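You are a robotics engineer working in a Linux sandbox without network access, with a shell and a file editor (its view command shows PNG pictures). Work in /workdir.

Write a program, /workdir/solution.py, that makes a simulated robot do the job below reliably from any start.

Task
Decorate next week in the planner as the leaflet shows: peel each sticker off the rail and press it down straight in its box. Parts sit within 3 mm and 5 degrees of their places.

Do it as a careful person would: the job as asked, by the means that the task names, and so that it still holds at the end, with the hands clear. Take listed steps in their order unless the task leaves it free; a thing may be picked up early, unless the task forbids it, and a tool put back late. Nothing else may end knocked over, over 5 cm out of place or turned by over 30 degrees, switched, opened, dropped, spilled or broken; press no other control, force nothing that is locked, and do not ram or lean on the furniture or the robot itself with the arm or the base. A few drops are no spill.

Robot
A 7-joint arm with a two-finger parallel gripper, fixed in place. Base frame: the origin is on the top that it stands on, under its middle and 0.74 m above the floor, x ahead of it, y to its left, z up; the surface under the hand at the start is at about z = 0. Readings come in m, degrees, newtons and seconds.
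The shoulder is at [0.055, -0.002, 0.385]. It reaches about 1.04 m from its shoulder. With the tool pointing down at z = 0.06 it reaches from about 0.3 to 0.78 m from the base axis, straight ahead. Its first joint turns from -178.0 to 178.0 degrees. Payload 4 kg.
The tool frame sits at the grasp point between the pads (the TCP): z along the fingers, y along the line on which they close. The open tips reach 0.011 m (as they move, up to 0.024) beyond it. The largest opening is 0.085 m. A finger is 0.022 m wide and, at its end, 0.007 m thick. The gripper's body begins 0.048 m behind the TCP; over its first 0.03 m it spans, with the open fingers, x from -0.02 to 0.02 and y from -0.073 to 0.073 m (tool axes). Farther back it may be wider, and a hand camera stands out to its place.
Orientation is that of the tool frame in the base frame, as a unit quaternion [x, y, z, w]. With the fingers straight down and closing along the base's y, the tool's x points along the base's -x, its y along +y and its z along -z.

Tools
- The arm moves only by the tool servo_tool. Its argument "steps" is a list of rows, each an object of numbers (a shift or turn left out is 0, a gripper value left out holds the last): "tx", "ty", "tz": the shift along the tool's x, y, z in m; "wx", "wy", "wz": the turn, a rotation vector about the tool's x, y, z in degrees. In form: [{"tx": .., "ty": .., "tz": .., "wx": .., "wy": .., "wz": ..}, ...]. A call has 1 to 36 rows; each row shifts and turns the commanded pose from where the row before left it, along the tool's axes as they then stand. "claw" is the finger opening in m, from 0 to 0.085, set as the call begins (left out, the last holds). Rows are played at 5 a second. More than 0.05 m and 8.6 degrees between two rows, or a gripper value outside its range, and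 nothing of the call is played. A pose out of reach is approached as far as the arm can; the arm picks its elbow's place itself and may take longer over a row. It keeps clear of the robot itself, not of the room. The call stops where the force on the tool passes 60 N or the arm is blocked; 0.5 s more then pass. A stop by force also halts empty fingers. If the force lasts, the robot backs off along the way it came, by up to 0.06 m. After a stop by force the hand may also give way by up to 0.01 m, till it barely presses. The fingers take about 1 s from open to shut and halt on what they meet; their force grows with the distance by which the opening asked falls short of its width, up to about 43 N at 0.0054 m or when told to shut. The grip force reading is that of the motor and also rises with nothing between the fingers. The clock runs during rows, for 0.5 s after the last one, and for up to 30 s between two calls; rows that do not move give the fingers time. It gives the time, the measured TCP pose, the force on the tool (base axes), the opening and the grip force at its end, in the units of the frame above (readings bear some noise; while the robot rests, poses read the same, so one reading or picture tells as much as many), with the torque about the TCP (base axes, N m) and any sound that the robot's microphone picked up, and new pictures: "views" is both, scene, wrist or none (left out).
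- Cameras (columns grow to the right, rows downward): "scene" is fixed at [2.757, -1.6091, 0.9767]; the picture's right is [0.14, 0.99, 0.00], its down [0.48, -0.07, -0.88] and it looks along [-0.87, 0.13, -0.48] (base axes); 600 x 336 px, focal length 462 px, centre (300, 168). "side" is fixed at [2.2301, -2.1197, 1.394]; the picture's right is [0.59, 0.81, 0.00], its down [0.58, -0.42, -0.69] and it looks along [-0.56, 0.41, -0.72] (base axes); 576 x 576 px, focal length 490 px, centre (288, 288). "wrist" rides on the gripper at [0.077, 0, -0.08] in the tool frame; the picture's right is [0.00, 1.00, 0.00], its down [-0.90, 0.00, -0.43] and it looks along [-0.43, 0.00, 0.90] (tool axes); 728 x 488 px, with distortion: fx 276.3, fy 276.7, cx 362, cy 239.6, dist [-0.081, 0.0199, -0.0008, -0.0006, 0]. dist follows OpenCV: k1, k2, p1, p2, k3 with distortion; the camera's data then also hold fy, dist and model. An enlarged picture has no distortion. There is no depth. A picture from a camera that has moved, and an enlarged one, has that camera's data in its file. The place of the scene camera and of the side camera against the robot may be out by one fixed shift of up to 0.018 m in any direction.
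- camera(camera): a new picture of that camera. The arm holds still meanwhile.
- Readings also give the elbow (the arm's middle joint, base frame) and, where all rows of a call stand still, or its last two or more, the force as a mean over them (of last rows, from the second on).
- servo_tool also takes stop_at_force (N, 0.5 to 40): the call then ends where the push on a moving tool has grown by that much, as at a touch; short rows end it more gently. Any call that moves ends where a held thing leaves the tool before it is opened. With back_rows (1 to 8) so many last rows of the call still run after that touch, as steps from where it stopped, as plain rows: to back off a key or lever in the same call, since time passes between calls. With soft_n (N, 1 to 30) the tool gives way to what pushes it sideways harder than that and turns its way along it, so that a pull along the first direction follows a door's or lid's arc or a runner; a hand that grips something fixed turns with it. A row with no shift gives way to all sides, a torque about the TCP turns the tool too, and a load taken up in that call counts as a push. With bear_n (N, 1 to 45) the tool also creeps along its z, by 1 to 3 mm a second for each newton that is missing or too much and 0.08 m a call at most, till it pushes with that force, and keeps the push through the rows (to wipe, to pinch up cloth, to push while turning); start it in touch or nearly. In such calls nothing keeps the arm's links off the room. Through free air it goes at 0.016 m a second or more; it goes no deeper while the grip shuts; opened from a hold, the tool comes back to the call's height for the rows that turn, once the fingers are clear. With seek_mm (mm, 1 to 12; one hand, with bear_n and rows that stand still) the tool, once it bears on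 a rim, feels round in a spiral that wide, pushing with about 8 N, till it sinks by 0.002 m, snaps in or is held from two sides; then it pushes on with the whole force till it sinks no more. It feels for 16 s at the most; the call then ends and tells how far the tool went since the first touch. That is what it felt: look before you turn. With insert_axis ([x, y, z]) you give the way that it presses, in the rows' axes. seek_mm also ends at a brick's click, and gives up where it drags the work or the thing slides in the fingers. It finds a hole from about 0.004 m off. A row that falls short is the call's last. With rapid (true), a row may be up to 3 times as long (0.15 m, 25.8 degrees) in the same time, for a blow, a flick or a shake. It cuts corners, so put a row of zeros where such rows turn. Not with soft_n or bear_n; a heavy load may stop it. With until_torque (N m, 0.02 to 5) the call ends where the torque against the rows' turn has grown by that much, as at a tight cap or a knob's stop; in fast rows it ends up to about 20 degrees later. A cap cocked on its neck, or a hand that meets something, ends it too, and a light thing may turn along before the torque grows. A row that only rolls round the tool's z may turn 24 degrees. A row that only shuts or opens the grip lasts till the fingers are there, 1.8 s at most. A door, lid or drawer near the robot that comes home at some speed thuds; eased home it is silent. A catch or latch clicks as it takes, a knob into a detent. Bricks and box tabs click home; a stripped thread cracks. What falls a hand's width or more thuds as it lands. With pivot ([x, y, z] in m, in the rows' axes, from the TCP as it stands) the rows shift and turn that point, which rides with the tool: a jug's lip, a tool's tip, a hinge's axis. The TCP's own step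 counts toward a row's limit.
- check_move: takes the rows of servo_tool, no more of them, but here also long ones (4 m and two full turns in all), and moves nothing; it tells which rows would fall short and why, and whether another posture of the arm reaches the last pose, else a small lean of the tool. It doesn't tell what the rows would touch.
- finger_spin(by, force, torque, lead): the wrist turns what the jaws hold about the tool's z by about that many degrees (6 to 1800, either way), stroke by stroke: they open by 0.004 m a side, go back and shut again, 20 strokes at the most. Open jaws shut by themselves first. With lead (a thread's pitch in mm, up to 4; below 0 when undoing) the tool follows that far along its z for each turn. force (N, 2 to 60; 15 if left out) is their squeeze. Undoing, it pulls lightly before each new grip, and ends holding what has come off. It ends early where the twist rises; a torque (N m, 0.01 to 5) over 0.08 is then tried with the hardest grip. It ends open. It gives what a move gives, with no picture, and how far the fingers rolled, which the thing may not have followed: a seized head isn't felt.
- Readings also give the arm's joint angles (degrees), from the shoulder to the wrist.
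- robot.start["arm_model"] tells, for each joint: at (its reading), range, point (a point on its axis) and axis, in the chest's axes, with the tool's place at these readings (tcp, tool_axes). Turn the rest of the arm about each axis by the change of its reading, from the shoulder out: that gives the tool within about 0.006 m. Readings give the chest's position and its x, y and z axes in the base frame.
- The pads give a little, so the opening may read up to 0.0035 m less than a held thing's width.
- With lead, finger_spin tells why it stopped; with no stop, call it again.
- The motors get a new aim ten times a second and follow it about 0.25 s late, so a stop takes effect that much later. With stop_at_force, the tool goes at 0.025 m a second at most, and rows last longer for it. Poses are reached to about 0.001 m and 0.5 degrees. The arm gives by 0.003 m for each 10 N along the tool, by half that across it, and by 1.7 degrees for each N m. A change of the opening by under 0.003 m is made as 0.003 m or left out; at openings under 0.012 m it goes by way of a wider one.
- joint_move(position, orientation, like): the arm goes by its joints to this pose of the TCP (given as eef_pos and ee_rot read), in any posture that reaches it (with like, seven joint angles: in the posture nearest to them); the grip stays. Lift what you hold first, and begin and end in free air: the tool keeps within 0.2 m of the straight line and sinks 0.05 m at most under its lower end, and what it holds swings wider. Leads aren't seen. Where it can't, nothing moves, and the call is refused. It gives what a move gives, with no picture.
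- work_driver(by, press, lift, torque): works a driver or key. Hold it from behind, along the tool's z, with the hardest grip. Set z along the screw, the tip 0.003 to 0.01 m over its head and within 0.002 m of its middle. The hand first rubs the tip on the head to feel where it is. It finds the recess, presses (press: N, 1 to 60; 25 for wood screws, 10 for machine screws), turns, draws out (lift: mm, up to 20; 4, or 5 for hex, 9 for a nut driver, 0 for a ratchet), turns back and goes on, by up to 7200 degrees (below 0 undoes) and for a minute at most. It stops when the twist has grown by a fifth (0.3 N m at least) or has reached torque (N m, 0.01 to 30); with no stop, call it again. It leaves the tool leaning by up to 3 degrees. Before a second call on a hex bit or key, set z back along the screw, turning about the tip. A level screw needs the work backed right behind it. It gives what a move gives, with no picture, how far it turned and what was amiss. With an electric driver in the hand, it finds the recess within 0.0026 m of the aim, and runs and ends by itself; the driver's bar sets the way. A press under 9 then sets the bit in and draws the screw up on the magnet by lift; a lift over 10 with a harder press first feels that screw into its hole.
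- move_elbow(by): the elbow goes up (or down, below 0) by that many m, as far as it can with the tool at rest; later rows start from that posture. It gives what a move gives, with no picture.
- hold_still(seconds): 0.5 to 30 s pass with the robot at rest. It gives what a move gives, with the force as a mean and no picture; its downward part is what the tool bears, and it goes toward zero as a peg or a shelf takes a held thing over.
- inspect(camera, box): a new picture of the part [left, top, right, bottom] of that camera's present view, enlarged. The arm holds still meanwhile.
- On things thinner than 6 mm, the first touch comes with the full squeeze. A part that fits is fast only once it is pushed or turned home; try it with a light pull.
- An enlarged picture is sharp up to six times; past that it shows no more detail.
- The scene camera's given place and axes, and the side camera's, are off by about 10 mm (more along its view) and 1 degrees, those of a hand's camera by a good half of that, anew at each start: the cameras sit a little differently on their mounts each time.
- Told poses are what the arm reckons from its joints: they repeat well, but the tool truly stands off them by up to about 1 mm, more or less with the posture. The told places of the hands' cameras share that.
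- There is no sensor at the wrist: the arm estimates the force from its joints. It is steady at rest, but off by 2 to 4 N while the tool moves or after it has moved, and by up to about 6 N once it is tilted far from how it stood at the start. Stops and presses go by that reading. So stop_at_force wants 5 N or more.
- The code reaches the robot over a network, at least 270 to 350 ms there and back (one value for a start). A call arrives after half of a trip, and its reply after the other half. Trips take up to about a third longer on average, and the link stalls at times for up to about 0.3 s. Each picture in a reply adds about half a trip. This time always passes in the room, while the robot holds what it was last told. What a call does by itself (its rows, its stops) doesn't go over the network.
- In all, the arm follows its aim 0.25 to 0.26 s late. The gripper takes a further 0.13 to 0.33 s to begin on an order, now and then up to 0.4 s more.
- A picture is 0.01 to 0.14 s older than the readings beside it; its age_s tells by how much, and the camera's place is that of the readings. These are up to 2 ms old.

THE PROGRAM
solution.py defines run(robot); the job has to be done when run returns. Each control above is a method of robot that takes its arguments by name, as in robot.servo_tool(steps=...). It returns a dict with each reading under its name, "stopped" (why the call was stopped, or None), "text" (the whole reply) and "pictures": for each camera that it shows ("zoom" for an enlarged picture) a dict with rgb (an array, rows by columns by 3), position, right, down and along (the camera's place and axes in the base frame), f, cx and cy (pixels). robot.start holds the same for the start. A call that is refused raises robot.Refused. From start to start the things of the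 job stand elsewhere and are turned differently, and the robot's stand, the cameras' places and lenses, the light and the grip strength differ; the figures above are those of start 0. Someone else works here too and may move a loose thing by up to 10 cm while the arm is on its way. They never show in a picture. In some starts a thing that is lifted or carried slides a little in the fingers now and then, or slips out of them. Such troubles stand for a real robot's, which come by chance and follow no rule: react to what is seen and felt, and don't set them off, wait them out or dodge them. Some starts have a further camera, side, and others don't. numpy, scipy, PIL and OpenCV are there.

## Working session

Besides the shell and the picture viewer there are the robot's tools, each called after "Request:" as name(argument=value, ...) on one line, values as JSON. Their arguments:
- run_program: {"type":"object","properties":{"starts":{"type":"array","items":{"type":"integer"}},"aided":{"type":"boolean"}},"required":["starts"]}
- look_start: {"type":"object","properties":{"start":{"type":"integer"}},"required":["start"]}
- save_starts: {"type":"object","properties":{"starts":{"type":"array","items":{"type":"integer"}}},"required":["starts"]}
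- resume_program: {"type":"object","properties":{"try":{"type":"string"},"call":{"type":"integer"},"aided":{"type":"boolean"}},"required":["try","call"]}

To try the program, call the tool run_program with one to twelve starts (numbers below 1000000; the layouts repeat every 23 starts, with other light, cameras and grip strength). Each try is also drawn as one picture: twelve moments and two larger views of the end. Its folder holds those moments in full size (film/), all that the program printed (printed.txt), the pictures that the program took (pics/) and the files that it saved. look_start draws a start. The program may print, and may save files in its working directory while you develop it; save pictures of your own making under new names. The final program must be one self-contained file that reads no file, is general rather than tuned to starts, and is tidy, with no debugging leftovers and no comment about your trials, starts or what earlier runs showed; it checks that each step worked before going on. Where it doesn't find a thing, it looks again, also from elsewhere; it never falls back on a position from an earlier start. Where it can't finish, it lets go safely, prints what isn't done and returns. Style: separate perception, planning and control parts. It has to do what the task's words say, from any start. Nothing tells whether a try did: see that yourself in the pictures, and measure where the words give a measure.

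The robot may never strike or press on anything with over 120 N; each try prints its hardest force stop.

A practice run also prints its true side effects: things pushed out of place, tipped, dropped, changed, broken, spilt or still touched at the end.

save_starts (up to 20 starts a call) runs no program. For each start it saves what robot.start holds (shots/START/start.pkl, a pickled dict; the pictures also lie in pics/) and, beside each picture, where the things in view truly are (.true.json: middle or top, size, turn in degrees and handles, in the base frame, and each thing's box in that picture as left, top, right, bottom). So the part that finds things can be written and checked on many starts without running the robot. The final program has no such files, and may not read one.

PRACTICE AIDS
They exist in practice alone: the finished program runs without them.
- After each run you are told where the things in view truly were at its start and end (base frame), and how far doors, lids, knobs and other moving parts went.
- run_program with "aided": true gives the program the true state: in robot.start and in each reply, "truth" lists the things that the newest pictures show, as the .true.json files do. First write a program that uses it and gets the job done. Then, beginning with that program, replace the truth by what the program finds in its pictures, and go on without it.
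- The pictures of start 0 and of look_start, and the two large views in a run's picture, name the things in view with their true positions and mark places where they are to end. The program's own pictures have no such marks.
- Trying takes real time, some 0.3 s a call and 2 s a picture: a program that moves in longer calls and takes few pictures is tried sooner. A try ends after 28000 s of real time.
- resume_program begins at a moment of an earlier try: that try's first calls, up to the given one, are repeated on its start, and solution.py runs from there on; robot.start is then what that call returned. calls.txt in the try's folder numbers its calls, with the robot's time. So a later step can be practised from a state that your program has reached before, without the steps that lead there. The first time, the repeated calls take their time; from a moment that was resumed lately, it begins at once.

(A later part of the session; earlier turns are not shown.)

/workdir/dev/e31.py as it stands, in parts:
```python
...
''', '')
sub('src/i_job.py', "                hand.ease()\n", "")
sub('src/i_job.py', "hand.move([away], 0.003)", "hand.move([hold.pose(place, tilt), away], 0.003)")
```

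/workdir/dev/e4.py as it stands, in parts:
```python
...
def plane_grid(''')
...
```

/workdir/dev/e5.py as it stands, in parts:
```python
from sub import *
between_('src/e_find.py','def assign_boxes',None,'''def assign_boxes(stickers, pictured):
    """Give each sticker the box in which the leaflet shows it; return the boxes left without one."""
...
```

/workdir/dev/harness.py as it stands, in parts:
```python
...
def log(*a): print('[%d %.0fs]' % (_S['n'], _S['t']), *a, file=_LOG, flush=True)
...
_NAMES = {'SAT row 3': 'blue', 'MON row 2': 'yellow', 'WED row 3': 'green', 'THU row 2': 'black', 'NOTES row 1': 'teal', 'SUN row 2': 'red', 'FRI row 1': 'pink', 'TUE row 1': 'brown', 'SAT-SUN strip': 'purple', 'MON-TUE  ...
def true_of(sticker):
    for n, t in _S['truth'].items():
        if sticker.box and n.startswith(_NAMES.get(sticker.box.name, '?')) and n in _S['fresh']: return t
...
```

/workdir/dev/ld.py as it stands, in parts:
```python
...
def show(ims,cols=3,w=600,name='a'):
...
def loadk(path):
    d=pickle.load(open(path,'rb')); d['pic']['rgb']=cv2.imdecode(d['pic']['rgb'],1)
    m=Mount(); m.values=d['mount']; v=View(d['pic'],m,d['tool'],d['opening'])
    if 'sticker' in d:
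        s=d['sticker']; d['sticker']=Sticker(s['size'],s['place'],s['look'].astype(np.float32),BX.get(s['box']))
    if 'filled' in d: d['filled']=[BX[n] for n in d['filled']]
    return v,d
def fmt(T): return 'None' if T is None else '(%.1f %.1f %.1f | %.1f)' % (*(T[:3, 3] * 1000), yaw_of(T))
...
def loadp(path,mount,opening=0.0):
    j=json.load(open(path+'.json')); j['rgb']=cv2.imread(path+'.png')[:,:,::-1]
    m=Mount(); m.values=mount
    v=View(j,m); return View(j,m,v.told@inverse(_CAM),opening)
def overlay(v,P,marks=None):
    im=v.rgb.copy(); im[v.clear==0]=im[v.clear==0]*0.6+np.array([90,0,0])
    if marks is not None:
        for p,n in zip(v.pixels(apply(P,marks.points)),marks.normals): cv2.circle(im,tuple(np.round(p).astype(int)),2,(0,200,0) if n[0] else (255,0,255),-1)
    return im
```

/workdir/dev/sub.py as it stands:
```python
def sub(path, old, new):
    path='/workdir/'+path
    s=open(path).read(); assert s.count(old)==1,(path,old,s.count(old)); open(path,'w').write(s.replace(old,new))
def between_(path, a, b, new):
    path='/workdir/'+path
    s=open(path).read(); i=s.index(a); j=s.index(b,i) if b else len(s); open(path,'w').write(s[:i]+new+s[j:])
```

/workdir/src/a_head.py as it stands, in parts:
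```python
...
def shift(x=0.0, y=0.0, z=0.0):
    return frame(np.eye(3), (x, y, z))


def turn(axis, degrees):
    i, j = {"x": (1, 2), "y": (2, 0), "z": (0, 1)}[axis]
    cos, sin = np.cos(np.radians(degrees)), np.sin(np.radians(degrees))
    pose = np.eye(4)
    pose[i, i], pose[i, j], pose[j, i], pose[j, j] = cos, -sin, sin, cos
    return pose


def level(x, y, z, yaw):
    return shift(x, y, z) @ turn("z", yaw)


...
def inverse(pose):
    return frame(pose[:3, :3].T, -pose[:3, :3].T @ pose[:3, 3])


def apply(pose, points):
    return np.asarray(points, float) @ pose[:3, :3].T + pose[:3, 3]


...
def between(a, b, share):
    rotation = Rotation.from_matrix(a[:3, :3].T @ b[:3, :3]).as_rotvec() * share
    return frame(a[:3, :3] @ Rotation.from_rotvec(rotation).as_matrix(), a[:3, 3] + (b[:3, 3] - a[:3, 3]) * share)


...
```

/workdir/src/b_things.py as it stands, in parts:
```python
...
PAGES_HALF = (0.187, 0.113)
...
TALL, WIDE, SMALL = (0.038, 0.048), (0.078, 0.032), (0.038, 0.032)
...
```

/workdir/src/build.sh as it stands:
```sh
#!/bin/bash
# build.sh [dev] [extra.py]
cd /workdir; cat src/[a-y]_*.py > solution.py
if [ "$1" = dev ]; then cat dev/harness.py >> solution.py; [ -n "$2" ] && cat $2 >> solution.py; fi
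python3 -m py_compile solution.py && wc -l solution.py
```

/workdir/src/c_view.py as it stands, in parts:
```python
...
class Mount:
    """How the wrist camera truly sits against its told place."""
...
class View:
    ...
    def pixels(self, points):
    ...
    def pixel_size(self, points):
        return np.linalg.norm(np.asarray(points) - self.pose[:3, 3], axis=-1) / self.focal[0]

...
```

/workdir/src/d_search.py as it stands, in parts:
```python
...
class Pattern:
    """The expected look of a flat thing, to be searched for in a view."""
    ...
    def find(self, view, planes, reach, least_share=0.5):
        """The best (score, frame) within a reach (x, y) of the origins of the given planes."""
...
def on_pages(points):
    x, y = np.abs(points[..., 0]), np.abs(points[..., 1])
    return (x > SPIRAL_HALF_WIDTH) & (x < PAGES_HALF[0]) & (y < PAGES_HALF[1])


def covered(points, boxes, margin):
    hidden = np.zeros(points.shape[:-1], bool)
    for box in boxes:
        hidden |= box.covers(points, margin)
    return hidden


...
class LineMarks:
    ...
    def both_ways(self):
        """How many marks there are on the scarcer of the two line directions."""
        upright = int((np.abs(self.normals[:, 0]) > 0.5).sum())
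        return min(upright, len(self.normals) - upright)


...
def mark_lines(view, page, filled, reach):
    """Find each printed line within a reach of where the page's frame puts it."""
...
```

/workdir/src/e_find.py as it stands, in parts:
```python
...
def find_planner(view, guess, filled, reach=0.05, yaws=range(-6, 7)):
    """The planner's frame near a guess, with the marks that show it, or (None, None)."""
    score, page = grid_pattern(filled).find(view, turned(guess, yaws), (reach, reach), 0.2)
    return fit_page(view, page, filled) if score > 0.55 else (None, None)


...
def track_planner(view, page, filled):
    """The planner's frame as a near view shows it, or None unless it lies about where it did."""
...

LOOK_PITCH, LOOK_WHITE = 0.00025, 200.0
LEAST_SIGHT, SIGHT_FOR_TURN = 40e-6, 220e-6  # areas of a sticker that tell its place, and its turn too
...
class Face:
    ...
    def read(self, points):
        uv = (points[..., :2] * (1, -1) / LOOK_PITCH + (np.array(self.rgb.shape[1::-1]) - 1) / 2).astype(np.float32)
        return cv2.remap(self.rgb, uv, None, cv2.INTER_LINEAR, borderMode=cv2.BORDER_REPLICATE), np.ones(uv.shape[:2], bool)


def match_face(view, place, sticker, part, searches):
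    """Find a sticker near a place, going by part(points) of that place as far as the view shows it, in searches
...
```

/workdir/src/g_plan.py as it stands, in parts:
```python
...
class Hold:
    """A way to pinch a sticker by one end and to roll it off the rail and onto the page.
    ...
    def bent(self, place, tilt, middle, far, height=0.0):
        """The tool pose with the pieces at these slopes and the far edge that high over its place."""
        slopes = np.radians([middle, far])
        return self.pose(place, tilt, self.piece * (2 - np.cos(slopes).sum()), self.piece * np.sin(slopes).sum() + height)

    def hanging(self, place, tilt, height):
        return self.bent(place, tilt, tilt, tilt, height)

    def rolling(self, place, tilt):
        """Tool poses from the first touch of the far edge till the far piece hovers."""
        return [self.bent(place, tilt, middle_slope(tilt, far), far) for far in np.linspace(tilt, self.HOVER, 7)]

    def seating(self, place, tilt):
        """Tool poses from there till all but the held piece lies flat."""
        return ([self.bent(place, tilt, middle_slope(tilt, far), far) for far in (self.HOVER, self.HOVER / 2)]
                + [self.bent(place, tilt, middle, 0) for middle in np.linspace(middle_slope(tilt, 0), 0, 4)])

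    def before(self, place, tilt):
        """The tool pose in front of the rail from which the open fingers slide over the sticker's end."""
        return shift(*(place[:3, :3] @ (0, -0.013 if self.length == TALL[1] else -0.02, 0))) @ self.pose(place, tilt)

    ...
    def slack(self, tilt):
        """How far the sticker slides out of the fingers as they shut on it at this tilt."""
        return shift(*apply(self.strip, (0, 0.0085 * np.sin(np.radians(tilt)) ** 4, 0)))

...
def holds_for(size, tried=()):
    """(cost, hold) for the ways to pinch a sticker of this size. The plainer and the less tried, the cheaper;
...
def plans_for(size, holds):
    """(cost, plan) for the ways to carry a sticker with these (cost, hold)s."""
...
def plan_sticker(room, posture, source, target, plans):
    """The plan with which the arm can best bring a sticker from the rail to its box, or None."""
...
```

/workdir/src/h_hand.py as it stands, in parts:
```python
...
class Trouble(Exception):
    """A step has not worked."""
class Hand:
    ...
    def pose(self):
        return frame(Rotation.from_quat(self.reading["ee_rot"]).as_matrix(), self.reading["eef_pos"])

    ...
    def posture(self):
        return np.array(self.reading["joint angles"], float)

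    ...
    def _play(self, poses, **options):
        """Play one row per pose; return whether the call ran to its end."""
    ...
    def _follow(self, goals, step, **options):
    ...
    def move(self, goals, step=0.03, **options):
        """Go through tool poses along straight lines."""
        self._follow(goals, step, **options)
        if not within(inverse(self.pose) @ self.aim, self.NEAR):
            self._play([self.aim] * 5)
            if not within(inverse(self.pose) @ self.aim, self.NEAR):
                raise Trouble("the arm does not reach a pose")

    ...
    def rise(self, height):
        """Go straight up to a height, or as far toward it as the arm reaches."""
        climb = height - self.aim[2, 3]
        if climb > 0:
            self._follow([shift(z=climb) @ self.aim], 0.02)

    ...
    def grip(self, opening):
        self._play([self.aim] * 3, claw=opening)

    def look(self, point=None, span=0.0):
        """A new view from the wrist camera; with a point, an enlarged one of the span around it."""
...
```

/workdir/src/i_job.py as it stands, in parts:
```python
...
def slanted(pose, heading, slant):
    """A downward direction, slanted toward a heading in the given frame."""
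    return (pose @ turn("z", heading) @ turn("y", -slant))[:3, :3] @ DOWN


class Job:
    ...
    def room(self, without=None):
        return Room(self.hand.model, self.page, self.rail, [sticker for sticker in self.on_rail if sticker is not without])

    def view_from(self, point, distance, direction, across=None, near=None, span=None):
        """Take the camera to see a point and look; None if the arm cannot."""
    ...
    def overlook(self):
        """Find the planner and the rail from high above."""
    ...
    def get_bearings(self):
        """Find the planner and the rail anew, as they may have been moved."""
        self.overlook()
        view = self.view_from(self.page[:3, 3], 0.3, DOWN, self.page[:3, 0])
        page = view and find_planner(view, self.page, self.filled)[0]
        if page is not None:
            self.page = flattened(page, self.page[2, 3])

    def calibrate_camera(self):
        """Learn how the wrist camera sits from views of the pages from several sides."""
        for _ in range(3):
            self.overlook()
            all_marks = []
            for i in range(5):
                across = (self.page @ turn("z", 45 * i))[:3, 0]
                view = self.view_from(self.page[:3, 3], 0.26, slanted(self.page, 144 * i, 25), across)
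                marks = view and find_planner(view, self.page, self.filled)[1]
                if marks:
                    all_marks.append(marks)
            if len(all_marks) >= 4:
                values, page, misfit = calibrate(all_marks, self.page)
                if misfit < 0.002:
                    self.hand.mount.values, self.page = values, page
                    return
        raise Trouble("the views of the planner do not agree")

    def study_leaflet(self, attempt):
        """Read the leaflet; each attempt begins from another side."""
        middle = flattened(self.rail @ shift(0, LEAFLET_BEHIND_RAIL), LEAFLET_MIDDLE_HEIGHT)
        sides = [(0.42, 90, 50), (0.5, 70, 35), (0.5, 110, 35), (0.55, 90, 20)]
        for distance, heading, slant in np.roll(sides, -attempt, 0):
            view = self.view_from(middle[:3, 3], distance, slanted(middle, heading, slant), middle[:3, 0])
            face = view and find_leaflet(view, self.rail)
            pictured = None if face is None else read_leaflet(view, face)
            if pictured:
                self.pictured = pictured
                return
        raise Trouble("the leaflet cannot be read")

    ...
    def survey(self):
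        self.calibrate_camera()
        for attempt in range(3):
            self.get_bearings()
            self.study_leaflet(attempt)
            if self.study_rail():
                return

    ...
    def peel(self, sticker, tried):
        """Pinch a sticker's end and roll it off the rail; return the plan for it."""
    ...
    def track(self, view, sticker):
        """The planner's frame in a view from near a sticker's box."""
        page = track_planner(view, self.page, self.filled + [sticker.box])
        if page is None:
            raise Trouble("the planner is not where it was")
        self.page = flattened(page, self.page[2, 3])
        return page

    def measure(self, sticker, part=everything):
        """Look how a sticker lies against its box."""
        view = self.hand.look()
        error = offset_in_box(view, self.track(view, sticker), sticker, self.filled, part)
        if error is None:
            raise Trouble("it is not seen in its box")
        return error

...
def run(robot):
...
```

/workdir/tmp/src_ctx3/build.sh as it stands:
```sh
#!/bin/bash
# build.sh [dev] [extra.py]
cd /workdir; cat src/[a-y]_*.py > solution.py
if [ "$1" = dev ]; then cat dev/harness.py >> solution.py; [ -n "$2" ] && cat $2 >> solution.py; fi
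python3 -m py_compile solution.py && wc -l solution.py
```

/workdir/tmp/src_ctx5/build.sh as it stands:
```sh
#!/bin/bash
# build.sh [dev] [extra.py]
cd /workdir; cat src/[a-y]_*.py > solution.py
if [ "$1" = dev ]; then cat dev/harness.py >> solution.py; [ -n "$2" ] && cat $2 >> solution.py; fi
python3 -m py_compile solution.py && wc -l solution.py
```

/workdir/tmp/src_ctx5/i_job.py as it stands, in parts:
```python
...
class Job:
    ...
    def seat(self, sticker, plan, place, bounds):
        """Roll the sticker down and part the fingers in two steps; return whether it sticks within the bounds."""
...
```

```bash
cd /workdir; cat > dev/t51.py <<'EOF'
import glob,re,sys
def nums(s): return [float(x) for x in re.findall(r'-?\d+\.?\d*',s)]
rows=[]
for d in sorted(glob.glob('/workdir/runs/029*')+glob.glob('/workdir/runs/030*')):
    calls={}
    for l in open(d+'/mycalls.txt'):
        p=l.split(); calls[int(p[0])]=l
    L=open(d+'/log.txt').read().split('\n'); name=''; nth=0; nseat=0
    for i,l in enumerate(L):
        if '=====' in l: name=l.split()[3]; nth=0; nseat=0
        if ' plan ' in l: plan=' '.join(l.split()[3:8])
        if 'seat0' in l: nseat+=1
        m=re.search(r'\[(\d+) .*seat([45]) (\S+) (None|\(.*?\)) a(\d+) T(\(.*?\)) t(\S+)',l)
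        if m and name not in('purple','orange'):
            p=[x for x in L[:i] if 'seat0' in x][-1]
            q=re.search(r'\[(\d+) .*seat0 (\S+) (None|\(.*?\)) a(\d+) T(\(.*?\)) t(\S+).*lag (\S+)',p)
            if not q: continue
            t0,t1=nums(q[5]),nums(m[6]); nth+=1
            n=int(m[1]); c1=calls[n-1]; c0=calls[int(q[1])-1]
            g=lambda c:[nums(x) for x in re.findall(r'\[(.*?)\]',c)]
            rows.append((d[-11:],name,plan,nseat,nth,round(t1[1]-t0[1],1),t0[2],q[6],t1[2],m[7],q[7],g(c0)[1][2],round((g(c1)[0][2]-g(c0)[0][2])*1000,1),c0.split()[2],c0.split()[-1],c1.split('took')[1].split()[0]))
print('run name plan nseat nth dy z0 t0 z1 t1 lag Fz sink rows gap took')
for r in rows:
    if r[5]>0.9 or r[5]<-2.9: print(*r)
import numpy as np
ok=[r for r in rows if not(r[5]>0.9 or r[5]<-2.9)]
print(len(ok))
for run in('029','030'):
    o=[r for r in ok if run in '0'+r[0] or r[0].startswith(run[1:])]
    print(run,len(o),'dy',np.percentile([r[5] for r in o],[5,50,95]),'z0',np.percentile([r[6] for r in o],[5,50,95]),'t0',np.percentile([float(r[7]) for r in o],[5,50,95]),'t1',np.percentile([float(r[9]) for r in o],[5,50,75,95]),'sink',np.percentile([r[12] for r in o],[5,50,95]),'nseat',np.bincount([r[3] for r in o]))
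EOF
python3 dev/t51.py
```

```text
run name plan nseat nth dy z0 t0 z1 t1 lag Fz sink rows gap took
/029_start1 black 0/-15 side -1 tilts 35/68 2 1 1.1 7.6 0 6.5 13 3.7 6.1 -0.3 8 0.0004 12.0
029_start16 blue 0/-18 side -1 tilts 18/68 1 1 1.2 7.5 1 6.5 13 4.0 9.6 -1.0 8 0.0005 12.1
030_start22 green 0/-25 side -1 tilts 35/68 1 1 2.1 7.2 3 7.4 15 0.5 0.6 0.4 2 0.0003 11.6
030_start39 blue 0/-21 side -1 tilts 26/68 2 1 1.2 7.2 0 6.2 12 0.3 1.8 -0.8 2 0.0004 12.1
/030_start4 blue 0/45 side 1 tilts 35/68 1 1 -3.5 5.6 0 6.6 25 0.5 3.2 -0.1 2 0.0004 8.0
/030_start4 black 0/18 side 1 tilts 35/68 2 1 23.2 6.0 0 -1.0 1 -0.1 3.0 0.1 2 0.0004 17.7
030_start42 blue 0/55 side 1 tilts 35/68 2 1 2.2 7.6 0 6.6 13 0.7 1.0 -1.2 2 0.0003 9.2
122
029 55 dy [-2.1 -1.  -0.6] z0 [6.97 7.4  7.9 ] t0 [0. 0. 3.] t1 [ 0.  0.  1. 15.] sink [-3.2 -0.7 -0.1] nseat [ 0 34 16  5]
030 67 dy [-2.2  -1.    0.37] z0 [5.9  7.4  7.87] t0 [0.  0.  3.7] t1 [ 0.   1.  12.  21.4] sink [-0.67  0.    0.64] nseat [ 0 34 22  7  2  1  0  1]
```

```bash
cd /workdir; for s in 39 3; do n=$(grep "TRIAL heavy" runs/031_start$s/log.txt | head -1 | sed 's/\[//; s/ .*//'); sed -n "$((n-8)),$((n+3))p" runs/031_start$s/mycalls.txt | grep -v camera | cut -d' ' -f1-3,12- ; done; sed -n 44,58p runs/029_start16/mycalls.txt | grep -v camera | cut -d' ' -f1-3,12-; grep -n "" runs/031_start39/calls.txt | sed -n 150,152p | cut -c1-400
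```

```text
160 servo_tool 5 [0.562, 0.0337, 0.0583] [-1.6, -2.6, -0.1] 0.0004 
161 servo_tool 9 [0.5625, 0.0314, 0.044] [-2.1, -1.4, 4.4] 0.0004 
162 servo_tool 2 [0.5625, 0.0314, 0.044] [-3.5, -1.6, 8.2] 0.0004 
163 servo_tool 2 [0.5626, 0.0313, 0.044] [-4.8, -1.8, 12.3] 0.0004 
165 servo_tool 3 [0.5628, 0.0314, 0.0448] [-0.8, -0.1, 2.3] 0.0048 
167 servo_tool 3 [0.5628, 0.0314, 0.0444] [-0.7, -1.8, 1.4] 0.0132 
169 servo_tool 3 [0.5627, 0.0314, 0.0443] [-2.3, -1.6, 0.0] 0.0004 
170 servo_tool 14 [0.5621, 0.038, 0.0672] [-1.8, -2.0, 0.5] 0.0004 
167 servo_tool 5 [0.48, 0.4136, 0.0603] [0.9, 0.6, 1.1] 0.0004 
168 servo_tool 9 [0.4801, 0.4158, 0.0457] [-1.1, 0.8, 5.0] 0.0004 
169 servo_tool 2 [0.4804, 0.4161, 0.0456] [-2.2, -0.5, 8.8] 0.0004 
170 servo_tool 2 [0.4805, 0.4162, 0.0456] [-1.2, 0.5, 11.6] 0.0004 
172 servo_tool 3 [0.4806, 0.4167, 0.0468] [0.6, 0.9, 2.7] 0.0047 
174 servo_tool 3 [0.4811, 0.4155, 0.0472] [-0.4, 1.2, 4.1] 0.0129 
176 servo_tool 3 [0.4806, 0.4158, 0.0458] [-0.4, -0.4, 1.8] 0.0004 
177 servo_tool 14 [0.4792, 0.4093, 0.0684] [0.2, 2.0, -1.3] 0.0004 
44 servo_tool 11 [0.6495, 0.0018, 0.1597] [0.1, -0.1, 3.6] 0.0005 
46 servo_tool 4 [0.6479, 0.0024, 0.0798] [-0.1, -0.8, 4.2] 0.0005 
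47 servo_tool 7 [0.648, -0.0157, 0.0597] [1.2, 0.9, 2.6] 0.0005 
48 servo_tool 8 [0.6488, -0.0172, 0.0507] [-1.3, 1.0, 9.6] 0.0005 
50 servo_tool 3 [0.6492, -0.0168, 0.0497] [0.4, 0.6, 2.3] 0.0047 
52 servo_tool 3 [0.6493, -0.0172, 0.0498] [0.7, -0.4, 1.7] 0.0005 
53 servo_tool 12 [0.6489, -0.012, 0.068] [-0.4, -0.2, 1.5] 0.0005 
55 servo_tool 5 [0.648, -0.0161, 0.0596] [1.6, -0.2, 0.9] 0.0005 
56 servo_tool 8 [0.6481, -0.0181, 0.0495] [-2.4, 0.8, 7.4] 0.0005 
58 servo_tool 3 [0.6483, -0.0171, 0.0477] [0.1, 2.4, 4.0] 0.0005 
150:150 295.4 s servo_tool
151:151 296.6 s servo_tool
152:152 297.0 s camera
```

```bash
cd /workdir; cat dev/ld.py; cat dev/t46.py; ls runs/03[01]*/*notrack* runs/029*/*notrack* 2>/dev/null; grep -h "track None" runs/030_start[46]/log.txt
```

```text
import glob,pickle,sys,os,time
for _f in sorted(glob.glob('/workdir/src/[a-y]_*.py')): exec(compile(open(_f).read(),_f,'exec'))
np.set_printoptions(precision=4, suppress=True, linewidth=170)
def loadv(path,mount=None,opening=0.0):
    d=pickle.load(open(path,'rb'))
    tool=frame(Rotation.from_quat(d['ee_rot']).as_matrix(),d['eef_pos'])
    v=View(d['pic'],mount,tool,d.get('gap',opening)); v.truth=d.get('truth'); return v
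def show(ims,cols=3,w=600,name='a'):
    out=[]
    for im in ims:
        im=np.clip(im,0,255).astype(np.uint8)
        if im.ndim==2: im=np.dstack([im]*3)
        out.append(cv2.resize(im,(w,max(1,int(im.shape[0]*w/im.shape[1]))),interpolation=cv2.INTER_AREA if w<im.shape[1] else cv2.INTER_LINEAR))
    h=max(i.shape[0] for i in out); out=[cv2.copyMakeBorder(i,0,h-i.shape[0]+2,0,2,0) for i in out]
    while len(out)%cols: out.append(out[0]*0)
    cv2.imwrite(f'/workdir/pics/{name}.png',np.vstack([np.hstack(out[i:i+cols]) for i in range(0,len(out),cols)])[:,:,::-1])
BX={b.name:b for b in BOXES}
def loadk(path):
    d=pickle.load(open(path,'rb')); d['pic']['rgb']=cv2.imdecode(d['pic']['rgb'],1)
    m=Mount(); m.values=d['mount']; v=View(d['pic'],m,d['tool'],d['opening'])
    if 'sticker' in d:
        s=d['sticker']; d['sticker']=Sticker(s['size'],s['place'],s['look'].astype(np.float32),BX.get(s['box']))
    if 'filled' in d: d['filled']=[BX[n] for n in d['filled']]
    return v,d
def fmt(T): return 'None' if T is None else '(%.1f %.1f %.1f | %.1f)' % (*(T[:3, 3] * 1000), yaw_of(T))
import json
_CAM=frame(np.column_stack([(0,1,0),(-0.9026,0,-0.4305),(-0.4305,0,0.9026)]),(0.077,0,-0.08))
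def loadp(path,mount,opening=0.0):
    j=json.load(open(path+'.json')); j['rgb']=cv2.imread(path+'.png')[:,:,::-1]
    m=Mount(); m.values=mount
    v=View(j,m); return View(j,m,v.told@inverse(_CAM),opening)
def overlay(v,P,marks=None):
    im=v.rgb.copy(); im[v.clear==0]=im[v.clear==0]*0.6+np.array([90,0,0])
    if marks is not None:
        for p,n in zip(v.pixels(apply(P,marks.points)),marks.normals): cv2.circle(im,tuple(np.round(p).astype(int)),2,(0,200,0) if n[0] else (255,0,255),-1)
    return im
from ld import *
sc=[]
_f=Pattern.find
def f(*a,**k):
    r=_f(*a,**k); sc.append(round(r[0],2)); return r
Pattern.find=f
def one(fn):
    v,d=loadk(fn); sc.clear(); P=d['page']
    fl=d['filled']+([d['sticker'].box] if 'sticker' in d else [])
    box=fl[-1]
    r=track_planner(v,P@level(0.003,-0.002,0,0.5),fl)
    t=[t for t in d['truth'] if t['name']=='open weekly planner']
    TP=level(*t[0]['centre'][:2],0.02,t[0]['yaw']) if t else P
    out='%-22s trk %-24s %s'%(fn[18:-4].replace('start',''),fmt(None if r is None else inverse(TP@box.place)@r@box.place),sc)
    if 'sticker' in d and 'hover' not in fn and r is not None:
        s=d['sticker']; sc.clear()
        part=everything if d['hold'] is None else Hold(s.size,round(d['hold'][0]),d['hold'][1],1).lying
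        e=offset_in_box(v,r,s,d['filled'],part); a=0
        out+=' | %s %s %.0f'%(fmt(e),sc[-1:],a*1e6)
    return out
if __name__=='__main__':
    for pat in sys.argv[1:]:
        for fn in sorted(glob.glob('/workdir/runs/'+pat+'.pkl')): print(one(fn).replace(' 0.0 |',' |'),flush=True)
runs/030_start4/567_notrack.pkl
runs/030_start4/591_notrack.pkl
runs/030_start4/615_notrack.pkl
runs/030_start6/125_notrack.pkl
runs/030_start6/162_notrack.pkl
runs/030_start6/179_notrack.pkl
runs/030_start6/196_notrack.pkl
runs/030_start6/214_notrack.pkl
[567 1171s] track None 0.92
[591 1226s] track None 0.88
[615 1280s] track None 0.92
[125 252s] track None 0.43
[162 333s] track None 0.46
[179 367s] track None 0.45
[196 403s] track None 0.46
[214 439s] track None 0.43
```

```bash
cd /workdir/dev; cat > t52.py <<'EOF'
from ld import *
sc=[]
_f=Pattern.find
def f(*a,**k):
    r=_f(*a,**k); sc.append((round(r[0],2),fmt(inverse(a[2][len(a[2])//2])@r[1]))); return r
Pattern.find=f
ims=[]
for fn in ['030_start4/567','030_start6/125','030_start6/162']:
    v,d=loadk('/workdir/runs/%s_notrack.pkl'%fn); sc.clear()
    r=track_planner(v,d['page'],d['filled']); m=mark_lines(v,d['page'],d['filled'],0.002)
    print(fn,r is not None,sc,len(m.rays),m.both_ways())
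    ims.append(overlay(v,d['page'],m))
show(ims,3,620)
EOF
python3 t52.py
```

```text
030_start4/567 False [(0.71, '(4.0 0.0 0.0 | 0.0)'), (0.92, '(0.0 0.0 0.0 | 0.0)')] 7 2
030_start6/125 False [(0.49, '(-4.0 0.0 0.0 | 0.0)'), (0.43, '(0.0 0.0 0.0 | 0.0)')] 40 20
030_start6/162 False [(0.47, '(4.0 0.0 0.0 | 0.0)'), (0.46, '(0.0 0.0 0.0 | 0.0)')] 26 11
```

View /workdir/pics/a.png

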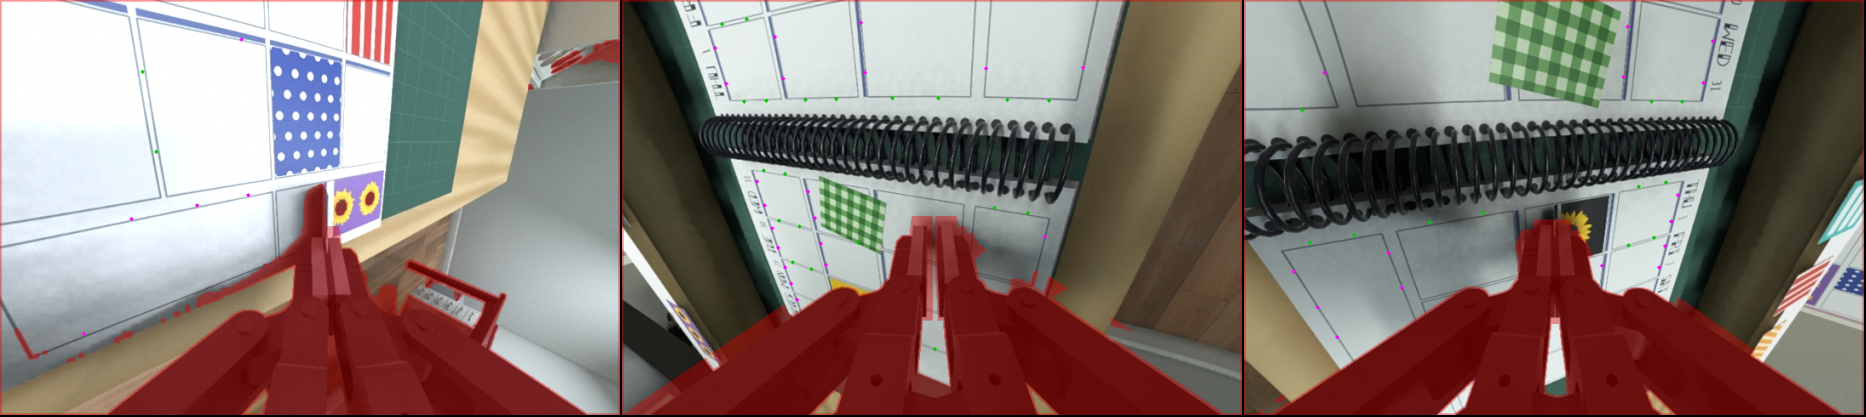

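```bash
cd /workdir; awk '/===== purple/,/TROUBLE/' runs/030_start4/log.txt | cut -c1-170; awk '/===== purple/,/lies/' runs/030_start3/log.txt | cut -c1-170; grep -v camera runs/030_start4/mycalls.txt | awk '$1>=515 && $1<=540' | cut -d' ' -f1-3,12-
```

```text
[500 1034s] ===== purple real 4665
[500 1034s] plan -90/-8 side -1 tilts 35/56 [-32.  53.  -0. 136.  81. -56.  95.]
[503 1041s] on rail (-0.7 -0.5 0.0 | -0.0)
[507 1051s] still True 0.97 2228
[509 1055s] still True 0.96 2172
[512 1064s] peeled gap 0.0004
[520 1078s] seat0 0.89 (3.5 -2.2 0.0 | -1.2) a1321 T(5.3 2.8 8.8 | 0.6) t4 pg (-0.0 0.1 0.9 | 0.0) 0.93 lag 0.5 
[527 1091s] seat0 0.97 (-3.8 0.9 0.0 | 0.8) a1305 T(1.3 4.4 8.8 | 1.6) t0 pg (0.1 -0.2 0.8 | -0.0) 0.91 lag 0.6 
[535 1106s] seat0 0.90 (3.2 -0.2 0.0 | -0.8) a1345 T(5.5 4.4 9.3 | 0.6) t4 pg (0.0 0.1 0.3 | 0.1) 0.92 lag 0.5 
[539 1115s] TROUBLE it does not stay in its box
[354 709s] ===== purple real 4137
[354 709s] plan 90/8 side 1 tilts 35/64 [ 42.  57.   0. 100. -69. -44. -58.]
[357 714s] on rail (0.5 0.5 0.0 | -0.3)
[361 723s] still True 0.94 2387
[363 727s] still True 0.94 2387
[366 735s] peeled gap 0.0004
[373 748s] seat0 0.95 (-1.5 -1.0 0.0 | 0.4) a1379 T(-8.5 -2.2 11.7 | 0.2) t0 pg (0.8 0.5 -0.0 | -0.0) 0.97 lag 0.7 
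[380 762s] seat0 0.96 (2.0 -0.0 0.0 | -0.8) a1390 T(-5.1 -1.5 12.7 | -0.8) t3 pg (0.4 0.4 -0.1 | 0.0) 0.97 lag 0.3 
[388 777s] seat0 0.96 (-0.5 -0.0 0.0 | 0.4) a1378 T(-7.8 -1.3 11.6 | 0.2) t0 pg (0.0 0.3 0.1 | -0.0) 0.97 lag 0.3 
[390 780s] seat5 0.96 (-1.0 -0.0 0.0 | 0.4) a1356 T(-6.8 -1.3 10.6 | 0.2) t0 pg (-0.1 0.0 0.1 | 0.0) 0.98 lag 0.3 
[392 784s] seat13 0.96 (-1.2 -0.2 0.0 | -0.4) a1320 T(-4.8 -1.2 9.6 | 0.2) t2 pg (0.1 -0.1 0.1 | 0.0) 0.98 lag 0.3 
[399 801s] lies 0.97 (-1.0 0.2 0.0 | 0.4) a2469 T(-0.9 -0.7 -0.4 | 0.1) t0 pg (0.1 -0.5 0.0 | 0.1) 0.97 lag 0.4 TRUE (-0.2 -0.1 0.0 | 0.0) tilt 0 z [20. 20.]
515 servo_tool 4 [0.8666, 0.1348, 0.0919] [0.0, 0.7, 2.0] 0.0004 
516 servo_tool 8 [0.8527, 0.1203, 0.0637] [0.6, 0.8, 2.5] 0.0004 
517 servo_tool 8 [0.8508, 0.1182, 0.0475] [-2.4, 0.4, 6.0] 0.0004 
518 servo_tool 2 [0.8509, 0.1182, 0.0475] [-4.6, 0.0, 8.8] 0.0004 
519 servo_tool 2 [0.8509, 0.1182, 0.0475] [-0.9, 0.8, 5.3] 0.0004 
521 servo_tool 3 [0.8509, 0.1182, 0.0475] [-1.0, 1.2, 6.1] 0.0004 
522 servo_tool 13 [0.8554, 0.1233, 0.0752] [-0.1, 0.0, -0.2] 0.0004 
524 servo_tool 6 [0.8491, 0.1191, 0.0641] [0.8, 0.5, 1.3] 0.0004 
525 servo_tool 8 [0.8471, 0.1164, 0.0477] [-0.7, 0.4, 5.3] 0.0004 
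526 servo_tool 2 [0.8472, 0.1165, 0.0478] [-0.6, -0.1, 4.2] 0.0004 
528 servo_tool 3 [0.8473, 0.1165, 0.0478] [0.2, -1.1, 4.6] 0.0004 
529 servo_tool 13 [0.8517, 0.1224, 0.0742] [-0.1, -0.8, 2.0] 0.0004 
531 servo_tool 6 [0.8522, 0.1203, 0.0635] [1.0, -0.7, 1.5] 0.0004 
532 servo_tool 8 [0.8498, 0.1193, 0.0476] [-0.7, -1.2, 5.6] 0.0004 
533 servo_tool 2 [0.8499, 0.1193, 0.0476] [-3.1, -1.6, 8.3] 0.0004 
534 servo_tool 2 [0.8499, 0.1193, 0.0476] [-0.2, -1.3, 5.4] 0.0004 
536 servo_tool 3 [0.8499, 0.1193, 0.0476] [0.8, -1.3, 5.2] 0.0004 
537 servo_tool 13 [0.8542, 0.1243, 0.0742] [-0.6, -0.2, -0.1] 0.0004 
539 servo_tool 5 [0.8498, 0.1187, 0.063] [0.0, 0.7, 1.6] 0.0004 
540 servo_tool 3 [0.85, 0.1188, 0.0634] [-0.2, 0.9, 1.8] 0.0004 
```

```bash
cd /workdir/dev; cat t36.py; python3 t36.py 030_start4/520 030_start4/527 030_start3/373 030_start3/380 | tail -4
```

```text
exec(open('ld.py').read())
def crop(f):
    v,d=loadk(f); s=d['sticker']; B=d['page']@s.box.place
    c=v.pixels(B[:3,3]); h=0.05/v.pixel_size(B[:3,3]); k=150/h; o=c-h
    im=v.rgb.copy(); im[v.clear==0]=im[v.clear==0]*0.8+np.array([50,0,0])
    im=cv2.warpAffine(im,np.array([[k,0,-k*o[0]],[0,k,-k*o[1]]]),(300,300),flags=cv2.INTER_CUBIC)
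    q=(v.pixels(apply(B,[(x*s.size[0]/2,y*s.size[1]/2,0) for x,y in((-1,-1),(1,-1),(1,1),(-1,1))]))-o)*k
    for p in q: cv2.circle(im,tuple(np.round(p).astype(int)),2,(0,255,0),-1)
    cv2.putText(im,f.split('runs/')[1][4:-4].replace('start',''),(3,14),0,0.5,(255,0,255))
    return im
if __name__=='__main__':
    show([crop(glob.glob('../runs/%s*.pkl'%a)[0]) for a in sys.argv[1:]],4,300)
```

View /workdir/pics/a.png

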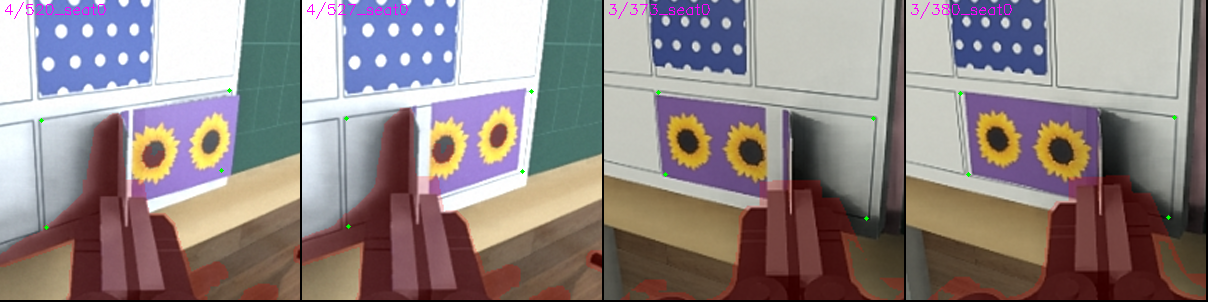

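```bash
cd /workdir/dev; cat > t53.py <<'EOF'
exec(open('ld.py').read())
def crop(f,R=0.05,N=600):
    v,d=loadk(f); s=d['sticker']; B=d['page']@s.box.place
    c=v.pixels(apply(B,(0.012*np.sign(-d['hold'][0]) if s.size==WIDE and d['hold'] else 0,0,0))); h=R/v.pixel_size(B[:3,3]); k=N/2/h; o=c-h
    im=cv2.warpAffine(v.rgb,np.array([[k,0,-k*o[0]],[0,k,-k*o[1]]]),(N,N),flags=cv2.INTER_CUBIC)
    q=(v.pixels(apply(B,[(x*s.size[0]/2,y*s.size[1]/2,0) for x,y in((-1,-1),(1,-1),(1,1),(-1,1))]))-o)*k
    for p in q: cv2.circle(im,tuple(np.round(p).astype(int)),3,(0,255,0),-1)
    print(fmt(inverse(B)@v.pose),[ (t['name'],t['tilt'],t['foot_top_z'],t['size']) for t in d['truth'] if t['name'].startswith('purple')])
    return im
show([crop(glob.glob('../runs/%s*.pkl'%a)[0],0.036,520) for a in sys.argv[1:]],3,520)
EOF
python3 t53.py 030_start4/520 030_start4/527 030_start4/567
```

```text
(-81.8 41.1 89.1 | -0.3) [('purple garland sticker', 4, [0.02, 0.042], [0.078, 0.032, 0.0])]
(-86.4 42.0 89.1 | 0.8) [('purple garland sticker', 0, [0.02, 0.042], [0.078, 0.032, 0.0])]Traceback (most recent call last):
  File "/workdir/dev/t53.py", line 10, in <module>
    show([crop(glob.glob('../runs/%s*.pkl'%a)[0],0.036,520) for a in sys.argv[1:]],3,520)
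          ~~~~^^^^^^^^^^^^^^^^^^^^^^^^^^^^^^^^^^^^^^^^^^^^^
  File "/workdir/dev/t53.py", line 3, in crop
    v,d=loadk(f); s=d['sticker']; B=d['page']@s.box.place
                    ~^^^^^^^^^^^
KeyError: 'sticker'
```

```bash
cd /workdir/dev; python3 t53.py 030_start4/520 030_start4/527 030_start4/535 | tail -1
```

```text
(-82.2 42.1 89.1 | 0.3) [('purple garland sticker', 4, [0.02, 0.042], [0.078, 0.032, 0.0])]
```

View /workdir/pics/a.png

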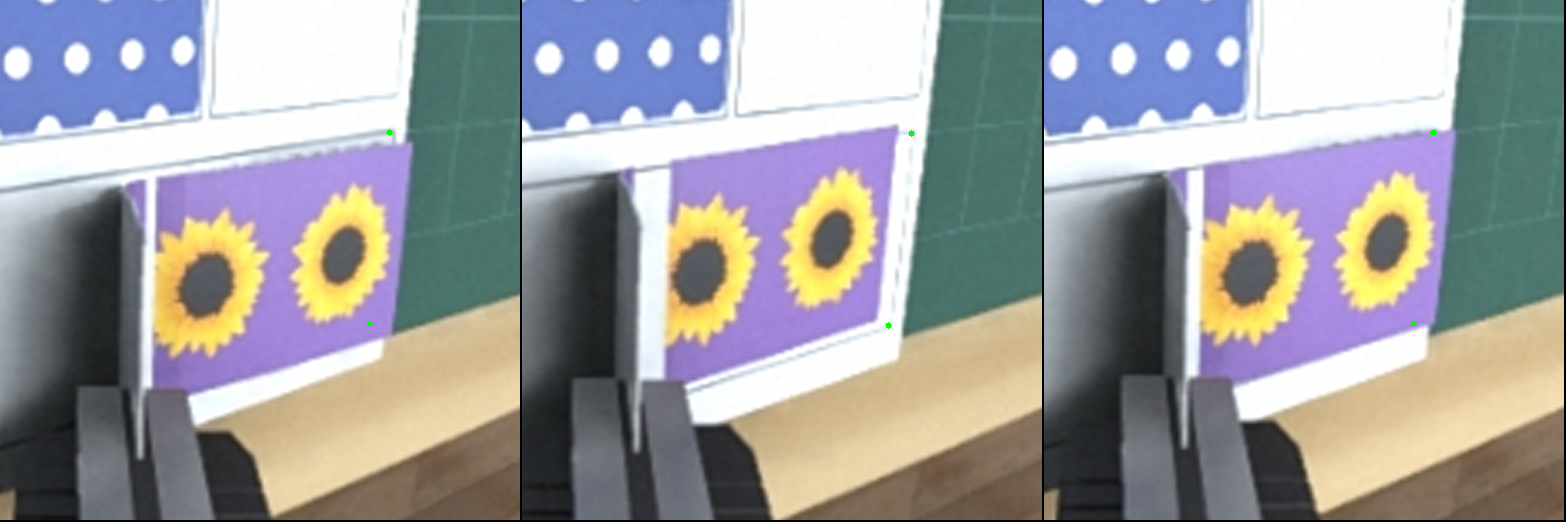

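```bash
cd /workdir; cat > dev/e32.py <<'EOF'
from sub import *
between_('src/i_job.py', '    def calibrate_camera(self):', '    def study_leaflet', '''    def calibrate_camera(self):
        """Learn how the wrist camera sits from views of the pages from several sides."""
        for _ in range(3):
            self.overlook()
            views = [self.view_from(self.page[:3, 3], 0.26, slanted(self.page, 144 * i, 25), (self.page @ turn("z", 45 * i))[:3, 0])
                     for i in range(5)]
            page = learn_mount(self.hand.mount, [view for view in views if view], self.page)
            if page is not None:
                self.page = page
                return
        raise Trouble("the views of the planner do not agree")

''')
sub('src/e_find.py', '''LOOK_PITCH, LOOK_WHITE =''', '''def learn_mount(mount, views, page):
    """Set the mount's error from views of the empty pages; return the planner's frame, or None if they disagree.
    Each round reads the views better than the one before."""
    for rounds_done in range(3):
        all_marks = [marks for view in views if (marks := find_planner(view, page, [])[1])]
        if len(all_marks) < 3:
            break
        mount.values, page, misfit = calibrate(all_marks, page)
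        if rounds_done and len(all_marks) > 3 and misfit < 0.002:
            return page
    mount.values = np.zeros(6)
    return None


LOOK_PITCH, LOOK_WHITE =''')
EOF
cd dev; python3 e32.py; ls ../runs/031_start4/pics | head -12; cat > t54.py <<'EOF'
from ld import *
m=Mount()
fs=sorted(glob.glob('../runs/031_start4/pics/*wrist*.png'))
print(len(fs),fs[:8])
vs=[loadp(f[:-4],np.zeros(6)) for f in fs[int(sys.argv[1]):int(sys.argv[1])+5]]
for v in vs: v.mount=m
_c=calibrate
def calibrate(a,p):
    r=_c(a,p); print([len(x.rays) for x in a],r[0]*1000,fmt(r[1]),r[2]*1000); return r
t=time.time(); print(fmt(learn_mount(m,vs,level(0.6888,0.1267,0.02,45.3))),time.time()-t)
EOF
python3 t54.py 2
```

```text
000_scene.json
000_scene.png
000_side.json
000_side.png
000_wrist.json
000_wrist.png
005_wrist.json
005_wrist.png
008_wrist.json
008_wrist.png
010_wrist.json
010_wrist.png
20 ['../runs/031_start4/pics/000_wrist.png', '../runs/031_start4/pics/005_wrist.png', '../runs/031_start4/pics/008_wrist.png', '../runs/031_start4/pics/010_wrist.png', '../runs/031_start4/pics/013_wrist.png', '../runs/031_start4/pics/015_wrist.png', '../runs/031_start4/pics/018_wrist.png', '../runs/031_start4/pics/020_wrist.png']
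(689.0 118.1 20.8 | 44.9) 3.2290499210357666
```

```bash
cd /workdir/dev; sed -i 's/^from ld import \*/exec(open("ld.py").read())/' t54.py; python3 t54.py 3 | tail -4; cd ..
cat > tmp/exp32.py <<'EOF'
import random
_keep = keep
def keep(v, tag, **k):
    if tag.startswith('seat'): _keep(v, tag, **k)
VARS = ['A', 'A', 'B', 'B', 'C', 'C', 'E']
def tr(sticker):
    t = true_of(sticker)
    return (inverse(_S['job'].page @ sticker.box.place) @ level(*t['centre'], t['yaw']))[:3, 3] * 1000, t['tilt']
def one(job, sticker, hold, place, v, tilt=68):
    hand = job.hand
    hand.move(hold.rolling(place, tilt)[4:], 0.003)
    seat = hold.seating(place, tilt)
    for spare in (0.0017, 0.0037, 0.0057, 0.0077):
        deep = shift(z=-0.0018 - spare) @ seat[-1]
        hand._follow(seat + [deep, deep] if spare < 0.002 else [deep, deep], 0.005)
        if hand.pose[2, 3] - deep[2, 3] > 0.0018: break
    dz = hand.pose[2, 3] - seat[-1][2, 3]
    if v == 'E':
        hand._play([shift(z=hand.pose[2, 3] - hand.aim[2, 3] - 0.0005) @ hand.aim] * 2)
    if v in 'BC':
        up = shift(z=dz)
        hand.move([up @ p for p in seat[::-1] + hold.rolling(place, tilt)[:3:-1]], 0.003)
        slope = np.degrees(np.arcsin((0.0009 if v == 'B' else 0.0027) / hold.piece))
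        last = hold.bent(place, tilt, slope, 0)
        hand.move([up @ p for p in hold.rolling(place, tilt)[4:] + [q for q in seat if q[2, 3] > last[2, 3]] + [last, last]], 0.003)
    z1 = hand.pose[2, 3] - seat[-1][2, 3]
    e0 = job.measure(sticker, hold.lying)
    p0, t0 = tr(sticker)
    out, t = [], t0
    for opening in (hold.LOOSE, hold.PARTED):
        hand.grip(opening)
        try: job.measure(sticker, hold.lying)
        except Trouble: out.append('unseen')
        p, t = tr(sticker)
        out.append('%.1f/%g' % (p[1] - p0[1], t))
        if p[1] - p0[1] > 0.7 or p[1] - p0[1] < -5: break
    log('TRIAL', v, 'dz %.1f z1 %.1f t0 %g' % (dz * 1000, z1 * 1000, t0), 'd', ' '.join(out))
    if len(out) > 1: hand.grip(hold.LOOSE)
    here = job.page @ sticker.box.place
    lift = min(hold.piece * np.sin(np.radians(min(t, 17))), 0.0045)
    hand.move([hold.pose(place, tilt, 0, lift)] * 2, 0.003)
    true_place = inverse(job.page) @ place @ inverse(between(np.eye(4), e0, 0.6))
    hand.grip(0.0)
    hand.move([p for p in seat[::-1] + hold.rolling(place, tilt)[:3:-1] if p[2, 3] > hand.pose[2, 3]], 0.003)
    if hand.opening < 0.0002: raise Trouble('gone')
    job.track(hand.look(), sticker)
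    return job.page @ true_place
def decorate(job):
    job.survey()
    hand = job.hand
    rng = random.Random(int(abs(hand.posture[0]) * 1000))
    order = [s for n in ('yellow', 'red', 'teal', 'green', 'blue') for s in job.on_rail if s.box and _NAMES[s.box.name] == n]
    todo = []
    for sticker in order:
        plan = plan_sticker(job.room(without=sticker), hand.posture, job.rail @ sticker.place, job.page @ sticker.box.place, plans_for(TALL, holds_for(TALL)))
        if plan is None or abs(plan.hold.skew) > 26 or plan.lay_tilt != 68: continue
        try:
            plan = job.peel(sticker, [])
            hold, tilt = plan.hold, 68
            hand.move([hold.hanging(job.page @ sticker.box.place, tilt, 0.08)], 0.045)
            job.track(hand.look(), sticker)
            place = job.page @ sticker.box.place @ inverse(hold.slack(plan.pick_tilt))
            hand.move([hold.hanging(place, tilt, 0.006)] + hold.rolling(place, tilt)[:1])
            hand.move(hold.rolling(place, tilt)[:5], 0.006)
            while _time.time() - _S['t0'] < 3000:
                if not todo:
                    todo = list(VARS); rng.shuffle(todo)
                place = one(job, sticker, hold, place, todo.pop())
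            hand.grip(0.0); hand.rise(0.15)
            return
        except job.failures as t:
            hand.grip(0.0); hand.rise(0.15)
            if hand.opening >= 0.0002 or _time.time() - _S['t0'] > 2600: return
            job.on_page.append(sticker)
            job.get_bearings()
Job.decorate = decorate
EOF
src/build.sh dev tmp/exp32.py
```

```text
20 ['../runs/031_start4/pics/000_wrist.png', '../runs/031_start4/pics/005_wrist.png', '../runs/031_start4/pics/008_wrist.png', '../runs/031_start4/pics/010_wrist.png', '../runs/031_start4/pics/013_wrist.png', '../runs/031_start4/pics/015_wrist.png', '../runs/031_start4/pics/018_wrist.png', '../runs/031_start4/pics/020_wrist.png']
[101, 110, 80, 65, 102] [-7.8846 -0.2155 10.633  -7.6776  3.8741 -3.2864] (689.2 118.1 21.7 | 45.4) 0.38419126699628037
[125, 109, 100, 121, 102] [-7.2829 -0.6137 10.9188 -8.5888 -1.3505  4.4102] (689.2 118.0 21.4 | 44.8) 0.9828945320279378
(689.2 118.0 21.4 | 44.8) 3.929774284362793
1747 solution.py
```

```bash
cd /workdir/dev; cat > t55.py <<'EOF'
exec(open('ld.py').read())
import pickle
def mat2(pitch, filled):
    grid = plane_grid(PAGES_HALF[0] + 0.05, PAGES_HALF[1] + 0.024, pitch)
    rgb = np.where(on_pages(grid)[..., None], (200, 203, 206), (50, 85, 75))
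    return Pattern(cv2.GaussianBlur(rgb.astype(np.float32), (0, 0), 0.8), ~covered(grid, filled, 0.005) & (grid[...,1]>-PAGES_HALF[1]-0.009), pitch, tone)
out=[]
for fn in sorted(glob.glob('../runs/029*/*seat*.pkl')+glob.glob('../runs/030*/*seat*.pkl')+glob.glob('../runs/029*/*lies*.pkl')):
    v,d=loadk(fn); s=d['sticker']; P=d['page']; fl=d['filled']+[s.box]
    r=dict(fn=fn,size=s.size,box=s.box.name,hold=d['hold'],op=d['opening'])
    sc,rough=mat2(0.004,fl).find(v,[P],(0.11,0.11),0.1); r['rough']=(sc,(inverse(P)@rough)[:2,3])
    t=[t for t in d['truth'] if t.get('size') and abs(t['centre'][0]-(P@s.box.place)[0,3])<0.017 and abs(t['centre'][1]-(P@s.box.place)[1,3])<0.017 and 'sticker' in t['name']]
    if t: r['T']=(inverse(P@s.box.place)@level(*t[0]['centre'],t[0]['yaw'])); r['t']=t[0]['tilt']
    if d['hold'] is not None:
        h=Hold(s.size,round(d['hold'][0]),d['hold'][1],1)
        for k in (0.3,0.7,1.0):
            part=lambda p:(apply(inverse(h.strip),p)[...,1]>h.bend+k*h.piece)&~covered(apply(s.box.place,p),set(d['filled'])-{s.box},0.002)
            r[k]=match_face(v,P@s.box.place,s,part,((0.001,range(-12,13,2),0.012),(LOOK_PITCH,np.arange(-2,2.1,0.4),0.0015)))
    out.append(r)
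pickle.dump(out,open('../tmp/t55.pkl','wb'))
EOF
nohup python3 t55.py > ../tmp/t55.out 2>&1 &
sleep 20; cat ../tmp/t55.out
```

```text
(no output)
```

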